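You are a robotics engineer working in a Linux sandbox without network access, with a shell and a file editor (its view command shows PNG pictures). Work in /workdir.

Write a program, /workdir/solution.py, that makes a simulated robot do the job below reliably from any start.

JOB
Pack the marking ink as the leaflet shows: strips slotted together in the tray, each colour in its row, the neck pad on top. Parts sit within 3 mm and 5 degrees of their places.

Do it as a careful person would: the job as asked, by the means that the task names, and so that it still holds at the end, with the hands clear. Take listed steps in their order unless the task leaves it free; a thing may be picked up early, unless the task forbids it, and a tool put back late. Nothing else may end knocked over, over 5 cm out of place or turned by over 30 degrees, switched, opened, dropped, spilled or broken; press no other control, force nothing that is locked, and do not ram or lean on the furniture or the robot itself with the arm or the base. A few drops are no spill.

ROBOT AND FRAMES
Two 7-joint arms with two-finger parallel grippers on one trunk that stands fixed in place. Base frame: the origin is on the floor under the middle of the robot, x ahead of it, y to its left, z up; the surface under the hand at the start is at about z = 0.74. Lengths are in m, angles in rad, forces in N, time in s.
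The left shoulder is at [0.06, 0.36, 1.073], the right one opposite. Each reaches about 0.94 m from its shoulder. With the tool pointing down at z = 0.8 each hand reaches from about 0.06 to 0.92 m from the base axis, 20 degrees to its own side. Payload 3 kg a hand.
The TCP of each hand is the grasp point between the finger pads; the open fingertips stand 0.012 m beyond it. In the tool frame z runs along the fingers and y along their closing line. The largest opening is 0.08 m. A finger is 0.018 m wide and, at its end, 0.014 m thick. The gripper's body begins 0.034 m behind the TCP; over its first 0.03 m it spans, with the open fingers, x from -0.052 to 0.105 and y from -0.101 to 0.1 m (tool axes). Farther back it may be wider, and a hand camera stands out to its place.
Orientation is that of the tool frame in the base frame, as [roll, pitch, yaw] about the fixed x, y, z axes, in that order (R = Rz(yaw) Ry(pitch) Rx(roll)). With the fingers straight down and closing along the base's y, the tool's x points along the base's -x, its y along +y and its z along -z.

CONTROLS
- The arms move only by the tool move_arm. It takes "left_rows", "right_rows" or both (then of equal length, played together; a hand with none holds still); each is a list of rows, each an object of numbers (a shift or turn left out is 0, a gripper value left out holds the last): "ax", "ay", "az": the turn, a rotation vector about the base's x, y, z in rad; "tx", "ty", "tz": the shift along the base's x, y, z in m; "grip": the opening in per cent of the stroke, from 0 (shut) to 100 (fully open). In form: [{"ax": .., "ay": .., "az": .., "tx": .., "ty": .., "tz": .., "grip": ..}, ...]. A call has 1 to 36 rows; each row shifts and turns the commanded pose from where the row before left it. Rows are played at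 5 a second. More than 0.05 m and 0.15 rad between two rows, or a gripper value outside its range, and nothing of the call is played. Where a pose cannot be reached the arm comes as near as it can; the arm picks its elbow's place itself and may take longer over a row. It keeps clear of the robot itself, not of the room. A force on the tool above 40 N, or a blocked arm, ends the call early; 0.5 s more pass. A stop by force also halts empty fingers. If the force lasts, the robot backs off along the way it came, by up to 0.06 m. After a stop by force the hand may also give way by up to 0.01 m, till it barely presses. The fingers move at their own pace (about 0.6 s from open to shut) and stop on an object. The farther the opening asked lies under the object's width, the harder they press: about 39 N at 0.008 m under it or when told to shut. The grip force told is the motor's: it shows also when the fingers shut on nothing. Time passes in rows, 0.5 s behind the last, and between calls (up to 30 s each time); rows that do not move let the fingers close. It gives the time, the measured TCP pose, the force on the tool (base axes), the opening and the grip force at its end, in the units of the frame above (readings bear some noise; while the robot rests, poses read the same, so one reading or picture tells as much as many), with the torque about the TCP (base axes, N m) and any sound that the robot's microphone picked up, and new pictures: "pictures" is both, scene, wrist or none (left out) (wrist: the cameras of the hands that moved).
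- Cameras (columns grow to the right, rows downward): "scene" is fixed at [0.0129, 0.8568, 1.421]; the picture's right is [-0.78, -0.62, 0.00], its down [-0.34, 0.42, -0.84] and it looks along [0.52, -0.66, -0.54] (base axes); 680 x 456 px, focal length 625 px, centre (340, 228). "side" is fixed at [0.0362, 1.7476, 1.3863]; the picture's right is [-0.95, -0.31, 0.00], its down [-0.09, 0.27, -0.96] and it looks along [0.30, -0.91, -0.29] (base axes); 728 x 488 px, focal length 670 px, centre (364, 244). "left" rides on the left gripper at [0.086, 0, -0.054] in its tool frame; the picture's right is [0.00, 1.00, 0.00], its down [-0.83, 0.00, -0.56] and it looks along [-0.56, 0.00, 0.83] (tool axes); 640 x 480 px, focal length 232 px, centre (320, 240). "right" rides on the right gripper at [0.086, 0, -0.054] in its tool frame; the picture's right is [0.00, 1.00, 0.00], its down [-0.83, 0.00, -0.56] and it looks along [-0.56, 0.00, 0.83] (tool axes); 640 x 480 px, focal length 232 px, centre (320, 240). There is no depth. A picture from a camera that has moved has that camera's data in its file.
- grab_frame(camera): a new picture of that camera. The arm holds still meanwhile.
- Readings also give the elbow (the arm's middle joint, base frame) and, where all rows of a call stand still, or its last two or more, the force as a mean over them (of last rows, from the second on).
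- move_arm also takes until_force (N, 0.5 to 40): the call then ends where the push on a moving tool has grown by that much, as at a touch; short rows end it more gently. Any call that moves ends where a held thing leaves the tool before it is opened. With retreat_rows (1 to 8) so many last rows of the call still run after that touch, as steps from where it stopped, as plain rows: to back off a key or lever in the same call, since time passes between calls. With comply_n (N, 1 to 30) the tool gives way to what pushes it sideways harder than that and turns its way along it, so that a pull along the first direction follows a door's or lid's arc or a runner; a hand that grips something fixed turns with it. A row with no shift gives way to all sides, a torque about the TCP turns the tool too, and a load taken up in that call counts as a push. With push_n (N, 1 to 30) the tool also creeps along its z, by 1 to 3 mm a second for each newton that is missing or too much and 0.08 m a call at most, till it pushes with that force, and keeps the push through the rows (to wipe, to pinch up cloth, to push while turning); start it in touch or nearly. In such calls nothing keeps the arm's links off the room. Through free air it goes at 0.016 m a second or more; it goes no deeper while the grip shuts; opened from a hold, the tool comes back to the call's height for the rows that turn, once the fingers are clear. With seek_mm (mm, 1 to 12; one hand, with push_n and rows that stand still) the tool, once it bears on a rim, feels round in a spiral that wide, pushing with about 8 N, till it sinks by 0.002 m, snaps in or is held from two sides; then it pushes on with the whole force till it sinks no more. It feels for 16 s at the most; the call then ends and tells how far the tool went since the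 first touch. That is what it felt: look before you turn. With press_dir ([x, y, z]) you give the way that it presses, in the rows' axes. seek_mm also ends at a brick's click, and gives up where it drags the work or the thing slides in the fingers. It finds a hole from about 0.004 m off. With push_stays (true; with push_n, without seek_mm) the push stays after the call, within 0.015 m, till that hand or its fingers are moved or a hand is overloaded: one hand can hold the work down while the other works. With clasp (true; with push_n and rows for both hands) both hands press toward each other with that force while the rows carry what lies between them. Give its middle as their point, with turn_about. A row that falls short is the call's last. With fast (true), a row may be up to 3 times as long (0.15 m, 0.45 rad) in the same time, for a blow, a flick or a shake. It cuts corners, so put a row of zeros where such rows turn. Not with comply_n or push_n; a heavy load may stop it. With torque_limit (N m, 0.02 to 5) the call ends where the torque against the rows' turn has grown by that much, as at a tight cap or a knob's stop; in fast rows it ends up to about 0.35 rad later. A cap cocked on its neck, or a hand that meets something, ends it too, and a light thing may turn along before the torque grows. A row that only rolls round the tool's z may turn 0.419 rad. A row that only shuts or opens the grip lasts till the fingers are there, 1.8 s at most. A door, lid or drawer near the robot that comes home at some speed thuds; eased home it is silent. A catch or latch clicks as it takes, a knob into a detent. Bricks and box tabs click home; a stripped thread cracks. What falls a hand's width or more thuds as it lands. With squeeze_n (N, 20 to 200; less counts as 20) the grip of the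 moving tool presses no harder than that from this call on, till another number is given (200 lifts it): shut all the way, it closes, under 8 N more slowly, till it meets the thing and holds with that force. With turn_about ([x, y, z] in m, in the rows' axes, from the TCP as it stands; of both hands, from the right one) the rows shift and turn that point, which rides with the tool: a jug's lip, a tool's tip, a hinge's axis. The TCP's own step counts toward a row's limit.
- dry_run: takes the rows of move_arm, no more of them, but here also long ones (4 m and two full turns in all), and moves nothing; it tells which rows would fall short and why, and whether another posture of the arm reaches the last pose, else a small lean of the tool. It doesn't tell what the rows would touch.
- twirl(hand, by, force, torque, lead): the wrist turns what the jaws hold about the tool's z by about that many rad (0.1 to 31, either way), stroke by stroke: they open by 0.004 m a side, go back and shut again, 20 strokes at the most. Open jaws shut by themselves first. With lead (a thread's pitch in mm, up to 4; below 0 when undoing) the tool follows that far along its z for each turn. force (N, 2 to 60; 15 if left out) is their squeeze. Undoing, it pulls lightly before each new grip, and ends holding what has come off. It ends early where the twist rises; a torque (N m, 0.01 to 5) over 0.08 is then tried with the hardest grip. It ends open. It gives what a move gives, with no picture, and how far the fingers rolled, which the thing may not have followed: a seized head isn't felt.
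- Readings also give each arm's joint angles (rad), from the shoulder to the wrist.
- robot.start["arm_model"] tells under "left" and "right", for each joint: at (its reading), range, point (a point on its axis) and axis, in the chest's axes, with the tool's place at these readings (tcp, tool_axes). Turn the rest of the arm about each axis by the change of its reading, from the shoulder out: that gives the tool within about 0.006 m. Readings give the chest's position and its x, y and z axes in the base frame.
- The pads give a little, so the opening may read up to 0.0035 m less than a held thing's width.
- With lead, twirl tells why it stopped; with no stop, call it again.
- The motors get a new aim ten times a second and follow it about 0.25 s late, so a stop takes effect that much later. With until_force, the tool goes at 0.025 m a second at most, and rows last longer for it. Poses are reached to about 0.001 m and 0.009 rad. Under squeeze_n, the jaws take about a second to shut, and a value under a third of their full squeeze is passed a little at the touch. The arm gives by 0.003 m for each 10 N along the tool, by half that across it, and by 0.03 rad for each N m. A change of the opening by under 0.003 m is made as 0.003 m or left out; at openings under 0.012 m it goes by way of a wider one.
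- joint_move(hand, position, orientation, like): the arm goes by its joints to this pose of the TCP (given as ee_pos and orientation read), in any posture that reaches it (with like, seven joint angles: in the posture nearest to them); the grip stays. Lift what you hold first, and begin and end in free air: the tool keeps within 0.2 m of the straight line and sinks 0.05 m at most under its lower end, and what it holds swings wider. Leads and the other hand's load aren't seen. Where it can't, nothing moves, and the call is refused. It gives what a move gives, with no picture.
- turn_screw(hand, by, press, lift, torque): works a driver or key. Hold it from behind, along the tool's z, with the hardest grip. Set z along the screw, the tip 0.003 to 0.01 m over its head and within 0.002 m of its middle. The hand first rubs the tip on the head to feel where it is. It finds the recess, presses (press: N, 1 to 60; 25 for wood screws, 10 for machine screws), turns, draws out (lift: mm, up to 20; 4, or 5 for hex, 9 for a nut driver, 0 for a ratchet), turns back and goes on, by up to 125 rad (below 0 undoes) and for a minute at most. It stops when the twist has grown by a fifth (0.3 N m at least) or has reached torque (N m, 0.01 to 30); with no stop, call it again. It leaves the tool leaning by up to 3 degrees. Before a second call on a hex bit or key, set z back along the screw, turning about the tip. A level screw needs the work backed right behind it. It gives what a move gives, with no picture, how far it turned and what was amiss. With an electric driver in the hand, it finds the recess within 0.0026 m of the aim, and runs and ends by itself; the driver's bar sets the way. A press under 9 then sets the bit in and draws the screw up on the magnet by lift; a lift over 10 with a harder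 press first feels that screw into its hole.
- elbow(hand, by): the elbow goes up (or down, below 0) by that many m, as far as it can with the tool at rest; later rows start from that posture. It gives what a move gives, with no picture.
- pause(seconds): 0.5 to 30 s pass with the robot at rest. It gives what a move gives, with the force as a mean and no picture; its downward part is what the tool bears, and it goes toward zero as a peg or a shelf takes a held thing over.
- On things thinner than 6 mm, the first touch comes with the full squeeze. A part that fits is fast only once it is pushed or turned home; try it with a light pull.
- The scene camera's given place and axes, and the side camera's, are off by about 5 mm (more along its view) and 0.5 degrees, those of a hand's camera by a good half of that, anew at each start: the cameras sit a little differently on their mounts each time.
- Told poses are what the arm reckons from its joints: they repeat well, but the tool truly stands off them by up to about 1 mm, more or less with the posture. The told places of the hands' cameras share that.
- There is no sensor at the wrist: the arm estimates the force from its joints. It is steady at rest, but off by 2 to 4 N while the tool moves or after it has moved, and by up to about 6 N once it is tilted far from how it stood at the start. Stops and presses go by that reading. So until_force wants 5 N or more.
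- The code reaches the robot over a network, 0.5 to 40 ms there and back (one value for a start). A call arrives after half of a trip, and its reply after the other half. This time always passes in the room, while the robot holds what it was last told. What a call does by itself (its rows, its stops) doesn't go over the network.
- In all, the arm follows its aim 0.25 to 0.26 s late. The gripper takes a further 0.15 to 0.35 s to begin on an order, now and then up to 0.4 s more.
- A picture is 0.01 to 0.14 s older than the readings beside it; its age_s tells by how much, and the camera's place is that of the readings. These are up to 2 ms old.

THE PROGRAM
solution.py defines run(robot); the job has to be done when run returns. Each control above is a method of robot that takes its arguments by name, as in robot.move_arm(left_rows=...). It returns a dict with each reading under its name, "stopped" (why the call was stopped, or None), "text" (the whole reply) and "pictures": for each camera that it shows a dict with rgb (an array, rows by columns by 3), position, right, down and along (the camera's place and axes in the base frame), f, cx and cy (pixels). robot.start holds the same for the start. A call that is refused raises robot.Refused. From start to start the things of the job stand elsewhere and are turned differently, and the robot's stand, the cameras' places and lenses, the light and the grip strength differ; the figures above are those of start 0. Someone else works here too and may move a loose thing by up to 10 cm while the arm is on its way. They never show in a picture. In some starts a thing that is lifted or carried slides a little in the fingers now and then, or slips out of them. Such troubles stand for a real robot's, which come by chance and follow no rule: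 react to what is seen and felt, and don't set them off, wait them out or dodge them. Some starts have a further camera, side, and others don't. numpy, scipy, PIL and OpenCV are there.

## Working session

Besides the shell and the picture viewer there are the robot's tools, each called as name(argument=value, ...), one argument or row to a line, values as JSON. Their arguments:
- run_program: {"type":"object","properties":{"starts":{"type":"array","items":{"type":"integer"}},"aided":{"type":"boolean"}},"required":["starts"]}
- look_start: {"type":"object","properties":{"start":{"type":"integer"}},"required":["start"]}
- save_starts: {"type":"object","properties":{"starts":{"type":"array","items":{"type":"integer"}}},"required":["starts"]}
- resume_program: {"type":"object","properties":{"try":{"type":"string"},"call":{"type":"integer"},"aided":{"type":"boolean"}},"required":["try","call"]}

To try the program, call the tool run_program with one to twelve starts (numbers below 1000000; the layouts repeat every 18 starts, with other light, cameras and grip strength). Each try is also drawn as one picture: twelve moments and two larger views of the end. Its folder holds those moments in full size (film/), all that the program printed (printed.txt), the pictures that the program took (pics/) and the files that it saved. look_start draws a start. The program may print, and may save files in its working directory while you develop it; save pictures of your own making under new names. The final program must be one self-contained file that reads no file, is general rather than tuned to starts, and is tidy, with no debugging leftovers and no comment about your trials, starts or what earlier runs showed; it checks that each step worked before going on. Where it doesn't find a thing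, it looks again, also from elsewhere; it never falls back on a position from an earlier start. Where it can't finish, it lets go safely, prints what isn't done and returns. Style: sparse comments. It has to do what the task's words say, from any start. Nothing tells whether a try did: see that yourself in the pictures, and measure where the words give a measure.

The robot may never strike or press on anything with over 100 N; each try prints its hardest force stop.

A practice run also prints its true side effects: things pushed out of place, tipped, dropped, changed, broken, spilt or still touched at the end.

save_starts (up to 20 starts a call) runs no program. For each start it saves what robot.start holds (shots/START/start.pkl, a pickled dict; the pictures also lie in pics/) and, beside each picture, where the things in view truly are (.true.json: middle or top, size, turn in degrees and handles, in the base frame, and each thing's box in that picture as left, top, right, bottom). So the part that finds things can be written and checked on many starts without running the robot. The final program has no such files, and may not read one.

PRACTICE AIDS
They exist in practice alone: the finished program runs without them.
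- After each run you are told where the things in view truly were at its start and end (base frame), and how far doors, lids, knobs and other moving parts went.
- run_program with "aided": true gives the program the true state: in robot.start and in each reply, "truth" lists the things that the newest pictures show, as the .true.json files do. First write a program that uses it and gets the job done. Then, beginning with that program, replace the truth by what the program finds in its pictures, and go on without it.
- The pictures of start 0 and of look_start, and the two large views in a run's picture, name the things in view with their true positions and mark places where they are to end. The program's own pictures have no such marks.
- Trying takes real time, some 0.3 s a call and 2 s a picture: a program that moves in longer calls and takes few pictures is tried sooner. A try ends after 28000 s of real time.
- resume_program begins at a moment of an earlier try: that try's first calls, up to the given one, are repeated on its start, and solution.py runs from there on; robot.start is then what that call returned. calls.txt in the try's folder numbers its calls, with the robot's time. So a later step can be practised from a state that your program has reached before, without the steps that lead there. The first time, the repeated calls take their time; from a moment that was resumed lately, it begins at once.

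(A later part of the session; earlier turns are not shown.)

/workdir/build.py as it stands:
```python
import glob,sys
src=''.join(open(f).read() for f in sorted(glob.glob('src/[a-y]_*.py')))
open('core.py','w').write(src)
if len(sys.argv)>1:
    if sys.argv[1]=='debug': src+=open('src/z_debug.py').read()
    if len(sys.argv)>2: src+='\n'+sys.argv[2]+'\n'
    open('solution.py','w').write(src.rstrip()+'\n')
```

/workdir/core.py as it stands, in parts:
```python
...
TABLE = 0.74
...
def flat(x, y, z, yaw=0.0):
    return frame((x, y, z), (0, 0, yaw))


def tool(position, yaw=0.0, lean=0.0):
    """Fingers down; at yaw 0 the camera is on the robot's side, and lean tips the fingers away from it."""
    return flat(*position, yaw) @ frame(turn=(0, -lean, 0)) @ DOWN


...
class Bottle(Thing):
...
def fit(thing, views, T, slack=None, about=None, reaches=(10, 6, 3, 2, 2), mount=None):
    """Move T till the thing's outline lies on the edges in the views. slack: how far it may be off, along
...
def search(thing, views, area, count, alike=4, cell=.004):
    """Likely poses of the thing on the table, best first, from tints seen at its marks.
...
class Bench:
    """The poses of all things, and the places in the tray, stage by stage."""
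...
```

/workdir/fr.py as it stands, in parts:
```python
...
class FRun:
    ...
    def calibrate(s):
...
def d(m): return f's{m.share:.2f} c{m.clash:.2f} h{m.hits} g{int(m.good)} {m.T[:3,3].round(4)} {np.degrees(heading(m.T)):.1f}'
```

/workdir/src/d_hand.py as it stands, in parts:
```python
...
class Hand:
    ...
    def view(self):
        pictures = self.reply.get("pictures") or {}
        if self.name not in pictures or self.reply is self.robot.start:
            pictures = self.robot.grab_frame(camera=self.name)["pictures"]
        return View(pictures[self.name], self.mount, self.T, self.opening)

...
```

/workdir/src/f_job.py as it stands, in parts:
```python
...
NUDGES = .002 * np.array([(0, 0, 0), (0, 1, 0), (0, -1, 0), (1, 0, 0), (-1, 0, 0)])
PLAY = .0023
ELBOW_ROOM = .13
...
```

View /workdir/v/b.png

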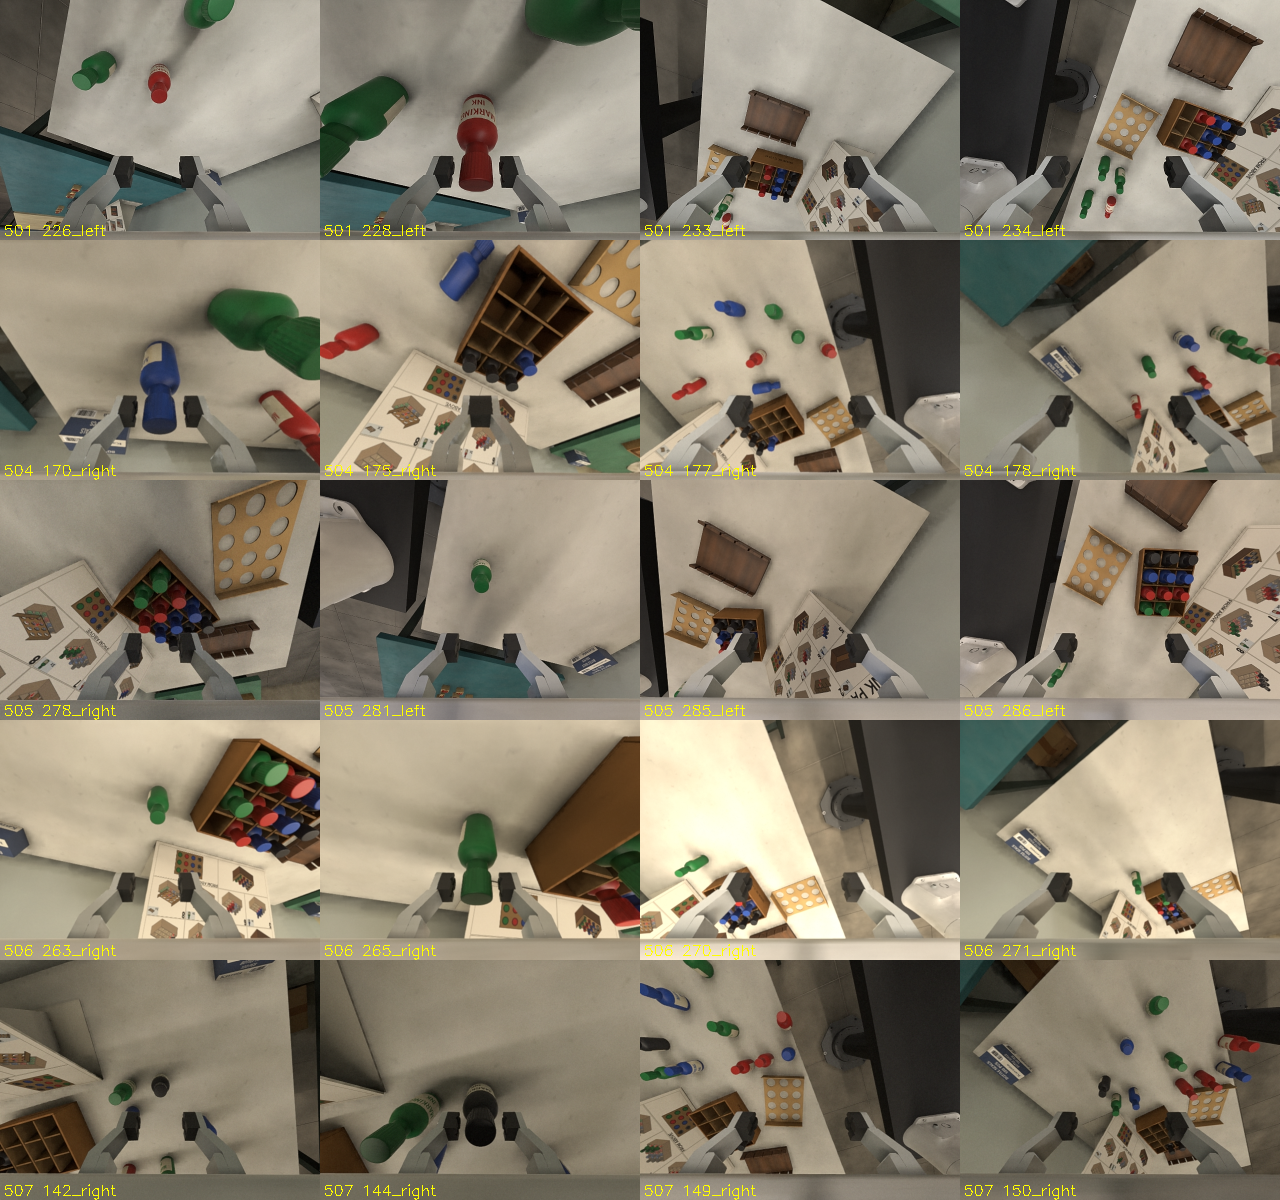

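View /workdir/v/a.png

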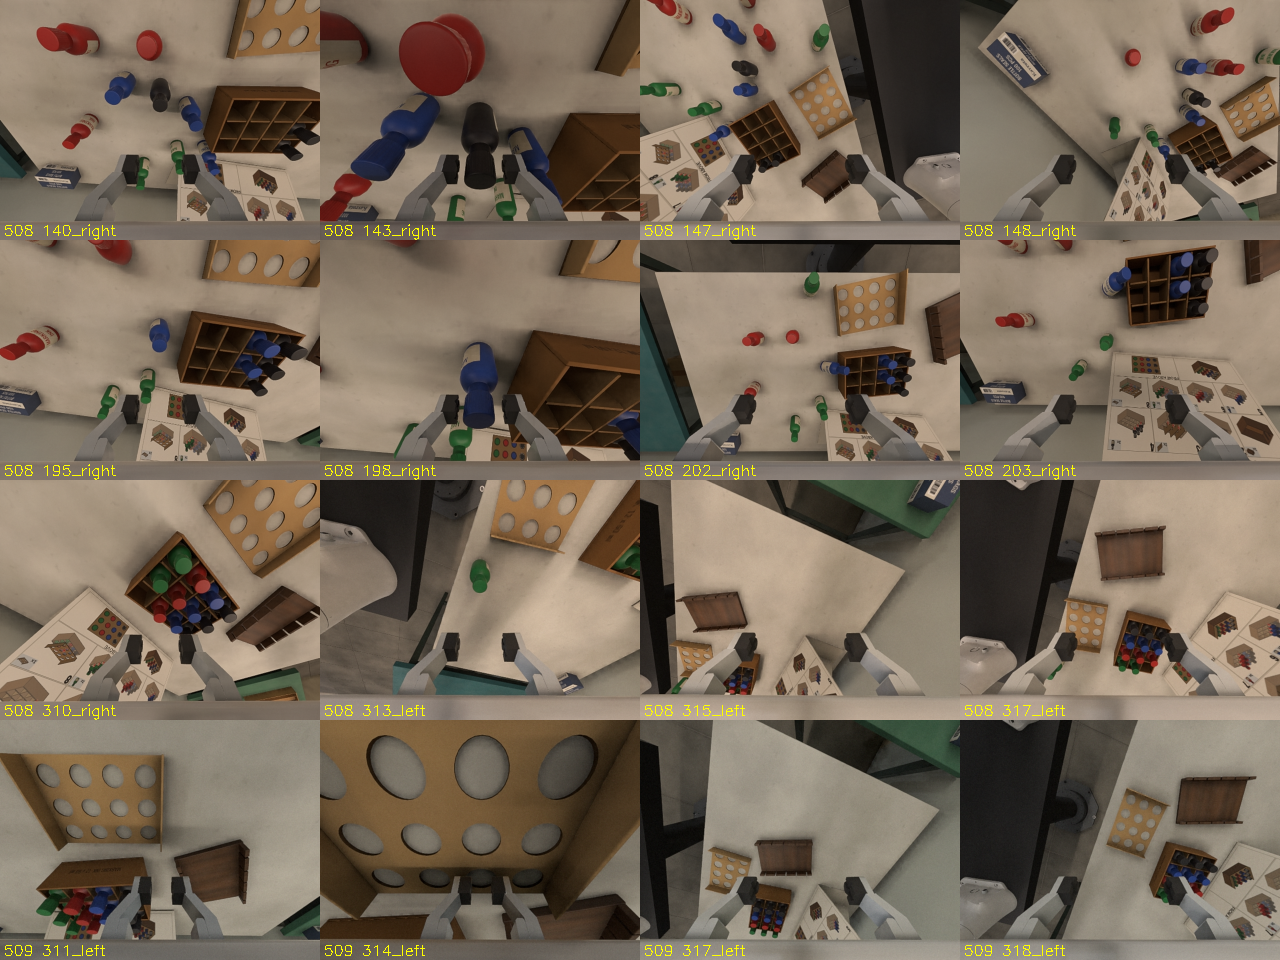

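```bash
cd /workdir && cat > t123.py <<'E'
from fr import *
for dd,n in (('052_start505',281),('052_start508',313)):
    R=FRun(dd); tray=R.calibrate(); v=R.view(n,.038)
    print(dd,'tool',v.tool[:3,3].round(4),'axis',v.tool[:3,2].round(3))
    for dx,dy in ((0,0),(.02,0),(-.02,0),(0,.02),(0,-.02)):
        T=flat(v.tool[0,3]+dx,v.tool[1,3]+dy,TABLE); m=fit(Bottle('green',T),[v],T); print('  ',d(m))
    far=[R.view(k) for k in list(R.files)[:4]]
    b=Bottle('green')
    for T in search(b,far,Bench().area,3): print('   at the start',T[:3,3].round(4))
E
python t123.py; sed -n 270,300p runs/052_start509/calls.txt | tr '\n' ';'; grep -n "def seize" -A16 src/d_hand.py
```

```text
052_start505 tool [ 0.3139 -0.2837  0.9484] axis [ 0.003 -0.002 -1.   ]
   s0.97 c0.00 h39 g1 [ 0.3156 -0.2845  0.74  ] 0.0
   s0.00 c1.00 h0 g0 [ 0.3339 -0.2837  0.74  ] 0.0
   s0.02 c0.96 h1 g0 [ 0.3015 -0.2895  0.74  ] 0.0
   s0.26 c0.35 h11 g0 [ 0.3125 -0.2676  0.74  ] 0.0
   s0.20 c0.79 h8 g0 [ 0.3196 -0.3053  0.74  ] 0.0
   at the start [ 0.394 -0.34   0.74 ]
   at the start [ 0.566 -0.064  0.74 ]
   at the start [ 0.318 -0.284  0.74 ]
052_start508 tool [ 0.3063 -0.248   0.9484] axis [-0.     0.003 -1.   ]
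   s0.97 c0.00 h39 g1 [ 0.3054 -0.2486  0.74  ] 0.0
   s0.00 c1.00 h0 g0 [ 0.3263 -0.248   0.74  ] 0.0
   s0.00 c1.00 h0 g0 [ 0.2863 -0.248   0.74  ] 0.0
   s0.28 c0.39 h11 g0 [ 0.3029 -0.2325  0.74  ] 0.0
   s0.21 c0.79 h8 g0 [ 0.3085 -0.2684  0.74  ] 0.0
   at the start [ 0.782 -0.296  0.74 ]
   at the start [ 0.69 -0.2   0.74]
   at the start [ 0.306 -0.248  0.74 ]
270 482.1 s move_arm;271 484.1 s move_arm;272 485.1 s move_arm;273 486.6 s move_arm;274 489.8 s move_arm;275 492.7 s move_arm;276 495.9 s move_arm;277 499.1 s move_arm;278 502.2 s move_arm;279 505.6 s move_arm;280 505.7 s dry_run;281 509.6 s move_arm;282 509.6 s dry_run;283 511.8 s move_arm;284 511.8 s dry_run;285 514.1 s move_arm;286 514.2 s dry_run;287 516.3 s move_arm;288 516.4 s dry_run;289 518.9 s move_arm;290 521.4 s dry_run;291 524.8 s move_arm;292 529.0 s move_arm;293 531.0 s move_arm;294 532.1 s move_arm;295 533.4 s move_arm;296 533.5 s dry_run;297 534.4 s move_arm;298 535.4 s move_arm;299 539.7 s move_arm;300 540.8 s move_arm;218:    def seize(self, thing, grasp, pose):
219-        """Close the fingers, which stand at about this pose of the grasp; a card's edges get the least squeeze."""
220-        self.grip(0, squeeze_n=20 if grasp.use == "lift" else 200)
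221-        off = twist(inverse(pose) @ self.T) * (1, 0, 1, 0, 1, 0)
222-        self.load, self.grasp = thing, grasp._replace(T=grasp.T @ frame(off[:3], off[3:]))
223-        if not self.holding:
224-            self.load = None
225-            raise Trouble(f"the fingers did not close on the {thing.name}")
226-
227-    def view(self):
228-        pictures = self.reply.get("pictures") or {}
229-        if self.name not in pictures or self.reply is self.robot.start:
230-            pictures = self.robot.grab_frame(camera=self.name)["pictures"]
231-        return View(pictures[self.name], self.mount, self.T, self.opening)
232-
233-    def unmasked(self, view):
234-        """The view without what the load hides."""
```

```bash
cd /workdir && cp -r src src_v10 && sed -i 's/^PLAY = .0023/PLAY = .002/' src/f_job.py && python build.py debug && cp solution.py sol053.py && cat summ.sh && sed -n 1,217p src/d_hand.py
```

```text
#!/bin/bash
for d in runs/$1_start${4:-*}; do echo "--- $d $(tail -1 $d/dbg.txt | cut -c1-100) $(cat $d/printed.txt | head -1 | cut -c1-70)"; grep -E "TROUBLE|seated.*False|RELAY|HANDOVER|SHOVE|stop:|sound|odd|Error|refused" $d/dbg.txt | grep -v "forced drop\|thud" | sed "s/!! TROUBLE/!!/; s/   sound //; s/ survey odd://; s/hand_over HANDOVER from/HO/; s/ moved \[[^]]*\]//; s/set_down //; s/['()]//g; s/, / /g" | cut -c1-${2:-130} | head -${3:-8}; done
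# ---------------------------------------------------------------- the hands

POSTURE = np.array([-.5, -.8, 0, 2.7, 0, 1.3, -.5])


def hand_boxes(opening):
    """Middles and half sizes of boxes round the hand in the tool frame: its body, the jaws' gap and the fingers."""
    boxes = [((-.052, -.101, -.064), (.105, .101, -.034)), ((-.07, -.11, -.3), (.12, .11, -.064)),
             ((-.009, -opening / 2, -.034), (.009, opening / 2, .007))]
    for side in (-1, 1):
        for thick, back, tip in ((.014, -.012, .012), (.02, -.024, -.012), (.03, -.034, -.024)):
            boxes.append(((-.009, side * opening / 2, back), (.009, side * (opening / 2 + thick), tip)))
    boxes = np.array(boxes)
    return boxes.mean(1), abs(boxes[:, 1] - boxes[:, 0]) / 2


def clearance(T, opening, points):
    """Least distance between the hand at T and the points or the table, up to 0.03."""
    middle, half = hand_boxes(opening)
    least = np.min(apply(T, middle)[:, 2] - half @ abs(T[2, :3])) - TABLE
    points = (points - T[:3, 3]) @ T[:3, :3]
    points = points[np.all(abs(points - (.025, 0, -.14)) < (.13, .145, .19), 1)]
    least = min(least, .03)
    if len(points):
        out = abs(points - middle[:, None]) - half[:, None]
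        least = min(least, np.min(np.linalg.norm(np.maximum(out, 0), axis=2) + np.minimum(out.max(2), 0)))
    return least


def hand_points(opening):
    middle, half = hand_boxes(opening)
    return np.vstack([m + grid(*(np.linspace(-a, a, int(a / .012) + 2) for a in h)) for m, h in zip(middle, half)])


def room_for(first, second, gap=.012):
    """Whether two hands can hold one thing by these grasps."""
    return first.T[:3, 2] @ second.T[:3, 2] > -.6 and all(
        clearance(moved(a.T, dz=2), a.wide, apply(moved(b.T, dz=2), hand_points(b.wide))) > gap
        for a, b in ((first, second), (second, first)))


class Hand:
    def __init__(self, robot, name):
        self.robot, self.name = robot, name
        self.side = 1 if name == "left" else -1
        self.shoulder = np.array([.06, .36 * self.side, 1.073])
        self.rest = tool((.33, .5 * self.side, 1.12))
        self.mount = Mount()
        self.reply = robot.start
        self.aim = self.T
        self.load = self.grasp = None
        self.shunned, self.missed = [], []

    @property
    def T(self):
        T = frame(self.reply[self.name + "_ee_pos"])
        T[:3, :3] = Rotation.from_euler("xyz", self.reply[self.name + "_orientation"]).as_matrix()
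        return T

    @property
    def opening(self):
        return self.reply[self.name + "_grip_width"]

    @property
    def holding(self):
        return self.load is not None and max(self.grasp.width - .0035, .001) < self.opening < self.grasp.width + .002

    @property
    def bulk(self):
        load = [apply(inverse(self.grasp.T), self.load.bulk)] if self.load else []
        return apply(self.aim, np.vstack([hand_points(self.opening)] + load))

    def bearing(self, position):
        return np.arctan2(position[1] - self.shoulder[1], position[0] - self.shoulder[0])

    def coordinates(self, T):
        """The inverse of posed, with the yaw unwrapped about the middle of the last joint's range."""
        tilt = unit(np.cross((0, 0, -1), T[:3, 2])) * np.arccos(np.clip(-T[2, 2], -1, 1))
        middle = self.bearing(T[:3, 3]) - self.side * np.pi / 4
        return np.r_[T[:3, 3], tilt[:2], middle + wrap(heading(frame(turn=-tilt) @ T @ DOWN) - middle)]

    def wrist(self, T):
        """The way from the shoulder to the wrist's centre."""
        z = T[:3, 2]
        out = T[:3, 3] - .207 * z - self.shoulder
        across = out - (out @ z) * z
        return out - .088 * across / max(np.linalg.norm(across), 1e-6)

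    def stretch(self, T):
        return np.linalg.norm(self.wrist(T))

    def bend(self, T):
        """The angle by which the fingers point lower than the forearm, with the elbow up."""
        (x, y, z), stretch = self.wrist(T), self.stretch(T)
        forearm = np.arcsin(z / stretch) - np.arccos(min((.0476 + stretch ** 2) / (.7856 * stretch), 1)) - .21
        return wrap(forearm - np.arctan2(T[2, 2], T[:2, 2] @ (x, y) / np.hypot(x, y)))

    def strain(self, T):
        """How awkward the pose is for the arm; inf if it is out of reach. Poses that led to trouble count extra."""
        stretch = self.stretch(T)
        turn = wrap(heading(T @ DOWN) - self.bearing(T[:3, 3]) + self.side * np.pi / 4)
        tried, missed = (sum(np.hypot(*(T - S)[:2, 3]) < .07 and abs(T - S)[:3, :3].max() < .3 for S in poses)
                         for poses in (self.shunned, self.missed))
        if stretch > .711 or abs(turn) > 2.65 or T[2, 2] > -.17 or missed > 1:
            return np.inf
        return (1.5 * ramp(stretch, .66, .711) ** 2 + ramp(stretch, .27, .17) + ramp(abs(turn), 2.1, 2.65)
                + 3 * ramp(self.bend(T), -.25, -.55) + .08 * abs(turn - self.side * np.pi / 4) + 4 * abs(T[2, 1])
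                + .5 * max(tried - 1, 0) + missed)

    def between(self, A, B, shift=.04, turn=.13):
        a, b = self.coordinates(A), self.coordinates(B)
        count = int(max(np.linalg.norm((b - a)[:3]) / shift, np.linalg.norm((b - a)[3:]) * 1.2 / turn)) + 1
        return [posed(c) for c in np.linspace(a, b, count + 1)[1:]]

    @staticmethod
    def rows(poses):
        keys = ("tx", "ty", "tz", "ax", "ay", "az")
        return [dict(zip(keys, map(float, np.r_[B[:3, 3] - A[:3, 3], twist(B @ inverse(A))[3:]])))
                for A, B in zip(poses, poses[1:])]

    def reaches(self, goals):
        """Try the way out, in rows as fine as one call allows."""
        for scale in (1, 1.3, 1.7, 2.2, 3, 4, 6):
            poses = [self.aim]
            for goal in goals:
                poses += self.between(poses[-1], goal, .04 * scale, .13 * scale)
            if len(poses) <= 37:
                break
        try:
            return "every row is in reach" in self.robot.dry_run(**{self.name + "_rows": self.rows(poses)})["text"]
        except self.robot.Refused:
            return False

    def send(self, rows, **options):
        try:
            self.reply = self.robot.move_arm(**{self.name + "_rows": rows}, **options)
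        except self.robot.Refused as refusal:
            raise Trouble(f"a move was refused ({refusal})") from None

    def is_at(self, goal):
        off = twist(inverse(goal) @ self.T)
        return np.linalg.norm(off[:3]) < .004 and np.linalg.norm(off[3:]) < .03

    def go(self, *goals, opening=None, look=False, exact=True):
        """Move through free air, halting for a row at each goal."""
        poses = [self.aim]
        for goal in goals:
            poses += self.between(poses[-1], goal) + [goal]
        rows = self.rows(poses)
        if opening is not None:
            rows[max(len(rows) - 5, 0)]["grip"] = opening / .0008
        for first in range(0, len(rows), 36):
            last = look and first + 36 >= len(rows)
            self.send(rows[first:first + 36], **({"pictures": "wrist"} if last else {}))
            if self.reply["stopped"]:
                self.aim = self.T
                raise Trouble(self.reply["stopped"])
        if self.is_at(goals[-1]):
            off = .7 * twist(inverse(goals[-1]) @ self.T)
            self.aim = goals[-1] @ frame(off[:3], off[3:])
        else:
            self.aim = self.T
            if exact:
                self.missed.append(goals[-1])
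                raise Trouble("the arm fell short")
        return self.view() if look else None

    def settle(self):
        """Go to rest in the plain posture, if the joints have wound up on the way there."""
        wound = abs(self.reply[self.name + "_joint angles"] - POSTURE).max() > 1.1
        if not self.is_at(self.rest) or wound and not self.load:
            with contextlib.suppress(self.robot.Refused):
                self.reply = self.robot.joint_move(
                    hand=self.name, position=self.rest[:3, 3].tolist(), like=POSTURE.tolist(),
                    orientation=Rotation.from_matrix(self.rest[:3, :3]).as_euler("xyz").tolist())
                self.aim = self.T
        if apart(self.aim, self.rest) > .05:
            raise Trouble("the arm can't go to rest")

    def feel(self, goal, force=8, look=False, step=.04):
        """Move straight and slowly till something is touched; gives the distance that was left."""
        start, way = self.aim[:3, 3], goal[:3, 3] - self.aim[:3, 3]
        rows = self.rows([self.aim] + self.between(self.aim, goal, step) + [goal])
        self.send(rows, until_force=force, **({"pictures": "wrist"} if look else {}))
        if not self.reply["stopped"] and apart(goal, self.T) < .008:
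            self.aim = goal
            return 0.0
        if "row's line" not in (self.reply["stopped"] or ""):
            self.aim = self.T
            self.missed += [] if self.reply["stopped"] else [goal]
            raise Trouble(self.reply["stopped"] or "the arm fell short")
        left = way * (1 - (self.T[:3, 3] - start) @ way / (way @ way))
        self.aim = moved(goal, *-left)
        return np.linalg.norm(left)

    def push(self, start, way):
        """Come down beside a thing and push it along that way."""
        self.go(moved(start, dz=.04))
        if self.feel(start) == 0:
            self.feel(moved(start, *way))
            self.go(moved(self.aim, *-.005 * unit(way)))

    def wipe(self, touch, way):
        """Come down on what lies at about this pose and draw it along that way under a light push,
        unless the fingers slip off it."""
        self.go(moved(touch, dz=.025))
        self.feel(moved(touch, dz=-.012), force=6)
        rows = self.rows([self.aim] + self.between(self.aim, moved(self.aim, *way[:2]), .008))
        for first in range(0, len(rows), 6):
            self.send(rows[first:first + 6], push_n=7)
            self.aim = self.T
            if self.reply["stopped"] or self.aim[2, 3] < touch[2, 3] + way[2] - .012:
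                return

    def grip(self, opening, **options):
        self.send([{"grip": opening / .0008}], **options)
```

run_program(
  starts=[505,508],
)

```text
start 505: the program ran to its end; ended at 538 s after 308 calls; force stops 0; side effects: none; picture: runs/053_start505/film.png
truly, at the start (base frame, m): bottle tray middle [0.534, 0.176, 0.775], turned 109.0 degrees; long strip middle [0.485, 0.413, 0.785], turned -99.0 degrees; long strip middle [0.524, 0.407, 0.785], turned -99.0 degrees; short strip middle [0.366, 0.432, 0.785], turned -99.0 degrees; short strip middle [0.406, 0.426, 0.785], turned -99.0 degrees; short strip middle [0.445, 0.419, 0.785], turned -99.0 degrees; black marking ink bottle middle [0.497, -0.114, 0.788], turned -147.0 degrees; black marking ink bottle middle [0.653, -0.106, 0.788], turned -15.0 degrees; black marking ink bottle middle [0.758, -0.188, 0.788], turned -43.0 degrees; blue marking ink bottle middle [0.641, -0.32, 0.788], turned -115.0 degrees; blue marking ink bottle middle [0.357, -0.202, 0.788], turned -44.0 degrees; blue marking ink bottle middle [0.508, -0.214, 0.788], turned -109.0 degrees; red marking ink bottle middle [0.251, -0.143, 0.788], turned -19.0 degrees; red marking ink bottle middle [0.496, -0.021, 0.788], turned -143.0 degrees; red marking ink bottle middle [0.346, -0.101, 0.788], turned -117.0 degrees; green marking ink bottle middle [0.569, -0.064, 0.788], turned 81.0 degrees
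truly, at the end (base frame, m): bottle tray middle [0.534, 0.174, 0.775], turned 109.0 degrees; long strip middle [0.512, 0.166, 0.777], turned 109.0 degrees; long strip middle [0.557, 0.181, 0.777], turned 109.0 degrees; short strip middle [0.55, 0.129, 0.777], turned -161.0 degrees; short strip middle [0.535, 0.174, 0.777], turned -161.0 degrees; short strip middle [0.519, 0.218, 0.777], turned -161.0 degrees; black marking ink bottle middle [0.467, 0.225, 0.792], turned -121.0 degrees; black marking ink bottle middle [0.555, 0.255, 0.792], turned 12.0 degrees; black marking ink bottle middle [0.511, 0.242, 0.792], turned -2.0 degrees; blue marking ink bottle middle [0.527, 0.197, 0.792], turned -58.0 degrees; blue marking ink bottle middle [0.571, 0.212, 0.792], turned -10.0 degrees; blue marking ink bottle middle [0.482, 0.182, 0.792], turned -60.0 degrees; red marking ink bottle middle [0.541, 0.152, 0.792], turned 22.0 degrees; red marking ink bottle middle [0.585, 0.168, 0.792], turned -132.0 degrees; red marking ink bottle middle [0.497, 0.136, 0.792], turned -83.0 degrees; green marking ink bottle middle [0.557, 0.108, 0.792], turned 92.0 degrees

start 508: the program ran to its end; ended at 768 s after 414 calls; force stops 0; side effects: none; picture: runs/053_start508/film.png
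truly, at the start (base frame, m): bottle tray middle [0.557, -0.044, 0.775], turned -84.0 degrees; long strip middle [0.451, 0.238, 0.785], turned -63.0 degrees; long strip middle [0.487, 0.256, 0.785], turned -63.0 degrees; short strip middle [0.344, 0.184, 0.785], turned -63.0 degrees; short strip middle [0.379, 0.202, 0.785], turned -63.0 degrees; short strip middle [0.415, 0.22, 0.785], turned -63.0 degrees; black marking ink bottle middle [0.688, -0.032, 0.788], turned -136.0 degrees; black marking ink bottle middle [0.516, -0.275, 0.788], turned 121.0 degrees; black marking ink bottle middle [0.62, -0.207, 0.788], turned -74.0 degrees; blue marking ink bottle middle [0.68, -0.117, 0.788], turned -78.0 degrees; blue marking ink bottle middle [0.512, -0.349, 0.788], turned -15.0 degrees; blue marking ink bottle middle [0.549, -0.205, 0.788], turned 22.0 degrees; red marking ink bottle middle [0.629, -0.449, 0.788], turned -136.0 degrees; red marking ink bottle middle [0.44, -0.301, 0.788], turned -5.0 degrees; red marking ink bottle middle [0.447, -0.417, 0.788], turned 86.0 degrees; green marking ink bottle middle [0.691, -0.201, 0.788], turned -10.0 degrees
truly, at the end (base frame, m): bottle tray middle [0.559, -0.045, 0.775], turned -83.0 degrees; long strip middle [0.536, -0.047, 0.777], turned -84.0 degrees; long strip middle [0.583, -0.042, 0.777], turned -84.0 degrees; short strip middle [0.565, -0.091, 0.777], turned 6.0 degrees; short strip middle [0.554, 0.003, 0.777], turned 7.0 degrees; short strip middle [0.56, -0.044, 0.777], turned 7.0 degrees; black marking ink bottle middle [0.599, 0.031, 0.792], turned -137.0 degrees; black marking ink bottle middle [0.505, 0.021, 0.792], turned 134.0 degrees; black marking ink bottle middle [0.551, 0.026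, 0.792], turned -52.0 degrees; blue marking ink bottle middle [0.511, -0.026, 0.792], turned -49.0 degrees; blue marking ink bottle middle [0.604, -0.015, 0.792], turned 36.0 degrees; blue marking ink bottle middle [0.558, -0.021, 0.792], turned 37.0 degrees; red marking ink bottle middle [0.608, -0.062, 0.792], turned -58.0 degrees; red marking ink bottle middle [0.562, -0.068, 0.792], turned 38.0 degrees; red marking ink bottle middle [0.516, -0.073, 0.792], turned 145.0 degrees; green marking ink bottle middle [0.615, -0.109, 0.792], turned -2.0 degrees
```

```bash
cd /workdir && ./summ.sh 053 200 30; grep -B4 -A3 TROUBLE runs/053_start505/dbg.txt | cut -c1-170 | tail -30; grep "measure" runs/053_start508/dbg.txt | cut -c1-80
```

```text
--- runs/053_start505 END 308 537.7 
!! 245 423.1 step the arm fell short
252 446s [] seen 
--- runs/053_start508 END 414 768.0 
   stop: 118 203.8 stopped in row 4 right hand: the held thing left the tool; the commanded pose is now the measured 
!! 118 203.8 step stopped in row 4 right hand: the held thing left the tool; the commanded pose is now the measured one
124 220s [] seen 
   stop: 155 274.1 stopped in row 4 right hand: the held thing left the tool; the commanded pose is now the measured 
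!! 155 274.1 step stopped in row 4 right hand: the held thing left the tool; the commanded pose is now the measured one
161 286s [] seen 
   stop: 207 370.4 stopped in row 6 right hand: the held thing left the tool; the commanded pose is now the measured 
!! 207 370.4 put stopped in row 6 right hand: the held thing left the tool; the commanded pose is now the measured one
234 422s [] seen red0.626,-0.226!z0.760,t90,h75
   stop: 252 464.7 stopped in row 4 right hand: the held thing left the tool; the commanded pose is now the measured 
!! 252 464.7 make_room stopped in row 4 right hand: the held thing left the tool; the commanded pose is now the measured one
279 515s [] seen red0.626,-0.226!z0.760,t90,h75
291 548s RELAY 0.6200,0.1550,0.7400,45.0
291 548s make_room RELAY room for red0.626,-0.226!z0.760,t90,h75
313 592s HO right s0.32 c0.31 h87 cost 0.0
   stop: 338 631.6 stopped in row 5 left hand: the held thing left the tool; the commanded pose is now the measured o
!! 338 631.6 step stopped in row 5 left hand: the held thing left the tool; the commanded pose is now the measured one
344 648s [] seen 
241 410s refresh tray (0.5335,0.1742,0.7400,-70.9) s0.79 c0.00 h159 d0.3
241 410s seated green bottle True
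243 415s choose == left green bottle grasp 0.00 lean -0.00/-0.00 roll 0.00 pick 0.606 put 0.504
244 422s refresh green bottle (0.3151,-0.2848,0.7400,0.0) s0.97 c0.00 h39 d0.8
!! TROUBLE 245 423.1 step the arm fell short
250 440s settle UNWOUND [-0.5 -0.8  0.   2.7  0.   1.3 -0.5]
252 446s locate tray (0.5339,0.1736,0.7400,-70.8) s0.79 c0.00 h385
252 446s locate leaflet (0.6633,0.1142,0.7400,-6.4) s0.88 c0.03 h128
   stop: 118 203.8 stopped in row 4 (right hand): the held thing left the tool; 
!! TROUBLE 118 203.8 step stopped in row 4 (right hand): the held thing left the
   stop: 155 274.1 stopped in row 4 (right hand): the held thing left the tool; 
!! TROUBLE 155 274.1 step stopped in row 4 (right hand): the held thing left the
   stop: 207 370.4 stopped in row 6 (right hand): the held thing left the tool; 
!! TROUBLE 207 370.4 put stopped in row 6 (right hand): the held thing left the 
   stop: 252 464.7 stopped in row 4 (right hand): the held thing left the tool; 
!! TROUBLE 252 464.7 make_room stopped in row 4 (right hand): the held thing lef
   stop: 338 631.6 stopped in row 5 (left hand): the held thing left the tool; t
!! TROUBLE 338 631.6 step stopped in row 5 (left hand): the held thing left the 
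   measure bla s0.45 c0.00 h91 [-1.1 0.5] [] 5
   measure bla s0.48 c0.00 h95 [-0.7 -0.1] [] 5
   measure bla s0.43 c0.00 h40 [-0.4 0.6] [] 5
   measure blu s0.76 c0.00 h154 [-1.0 1.3] [] 5
   measure blu s0.57 c0.00 h124 [-1.0 0.7] [] 5
   measure blu s0.66 c0.00 h85 [-1.3 0.1] [] 5
   measure red s0.60 c0.00 h122 [-0.4 0.7] [] 5
   measure red s0.57 c0.00 h108 [-0.4 0.2] [] 5
   measure red s0.58 c0.00 h104 [-0.5 -0.5] [] 5
   measure gre s0.74 c0.00 h186 [-0.2 0.1] [] 5
   measure gre s0.58 c0.00 h148 [0.3 -0.1] [] 5
   measure gre s0.72 c0.00 h144 [-0.3 0.7] [] 5
```

```bash
cd /workdir && python build.py && python build.py final && diff solution.py final_b.py; cp solution.py final_c.py; python -m py_compile solution.py
```

```text
1239c1239
< PLAY = .002
---
> PLAY = .0023
```

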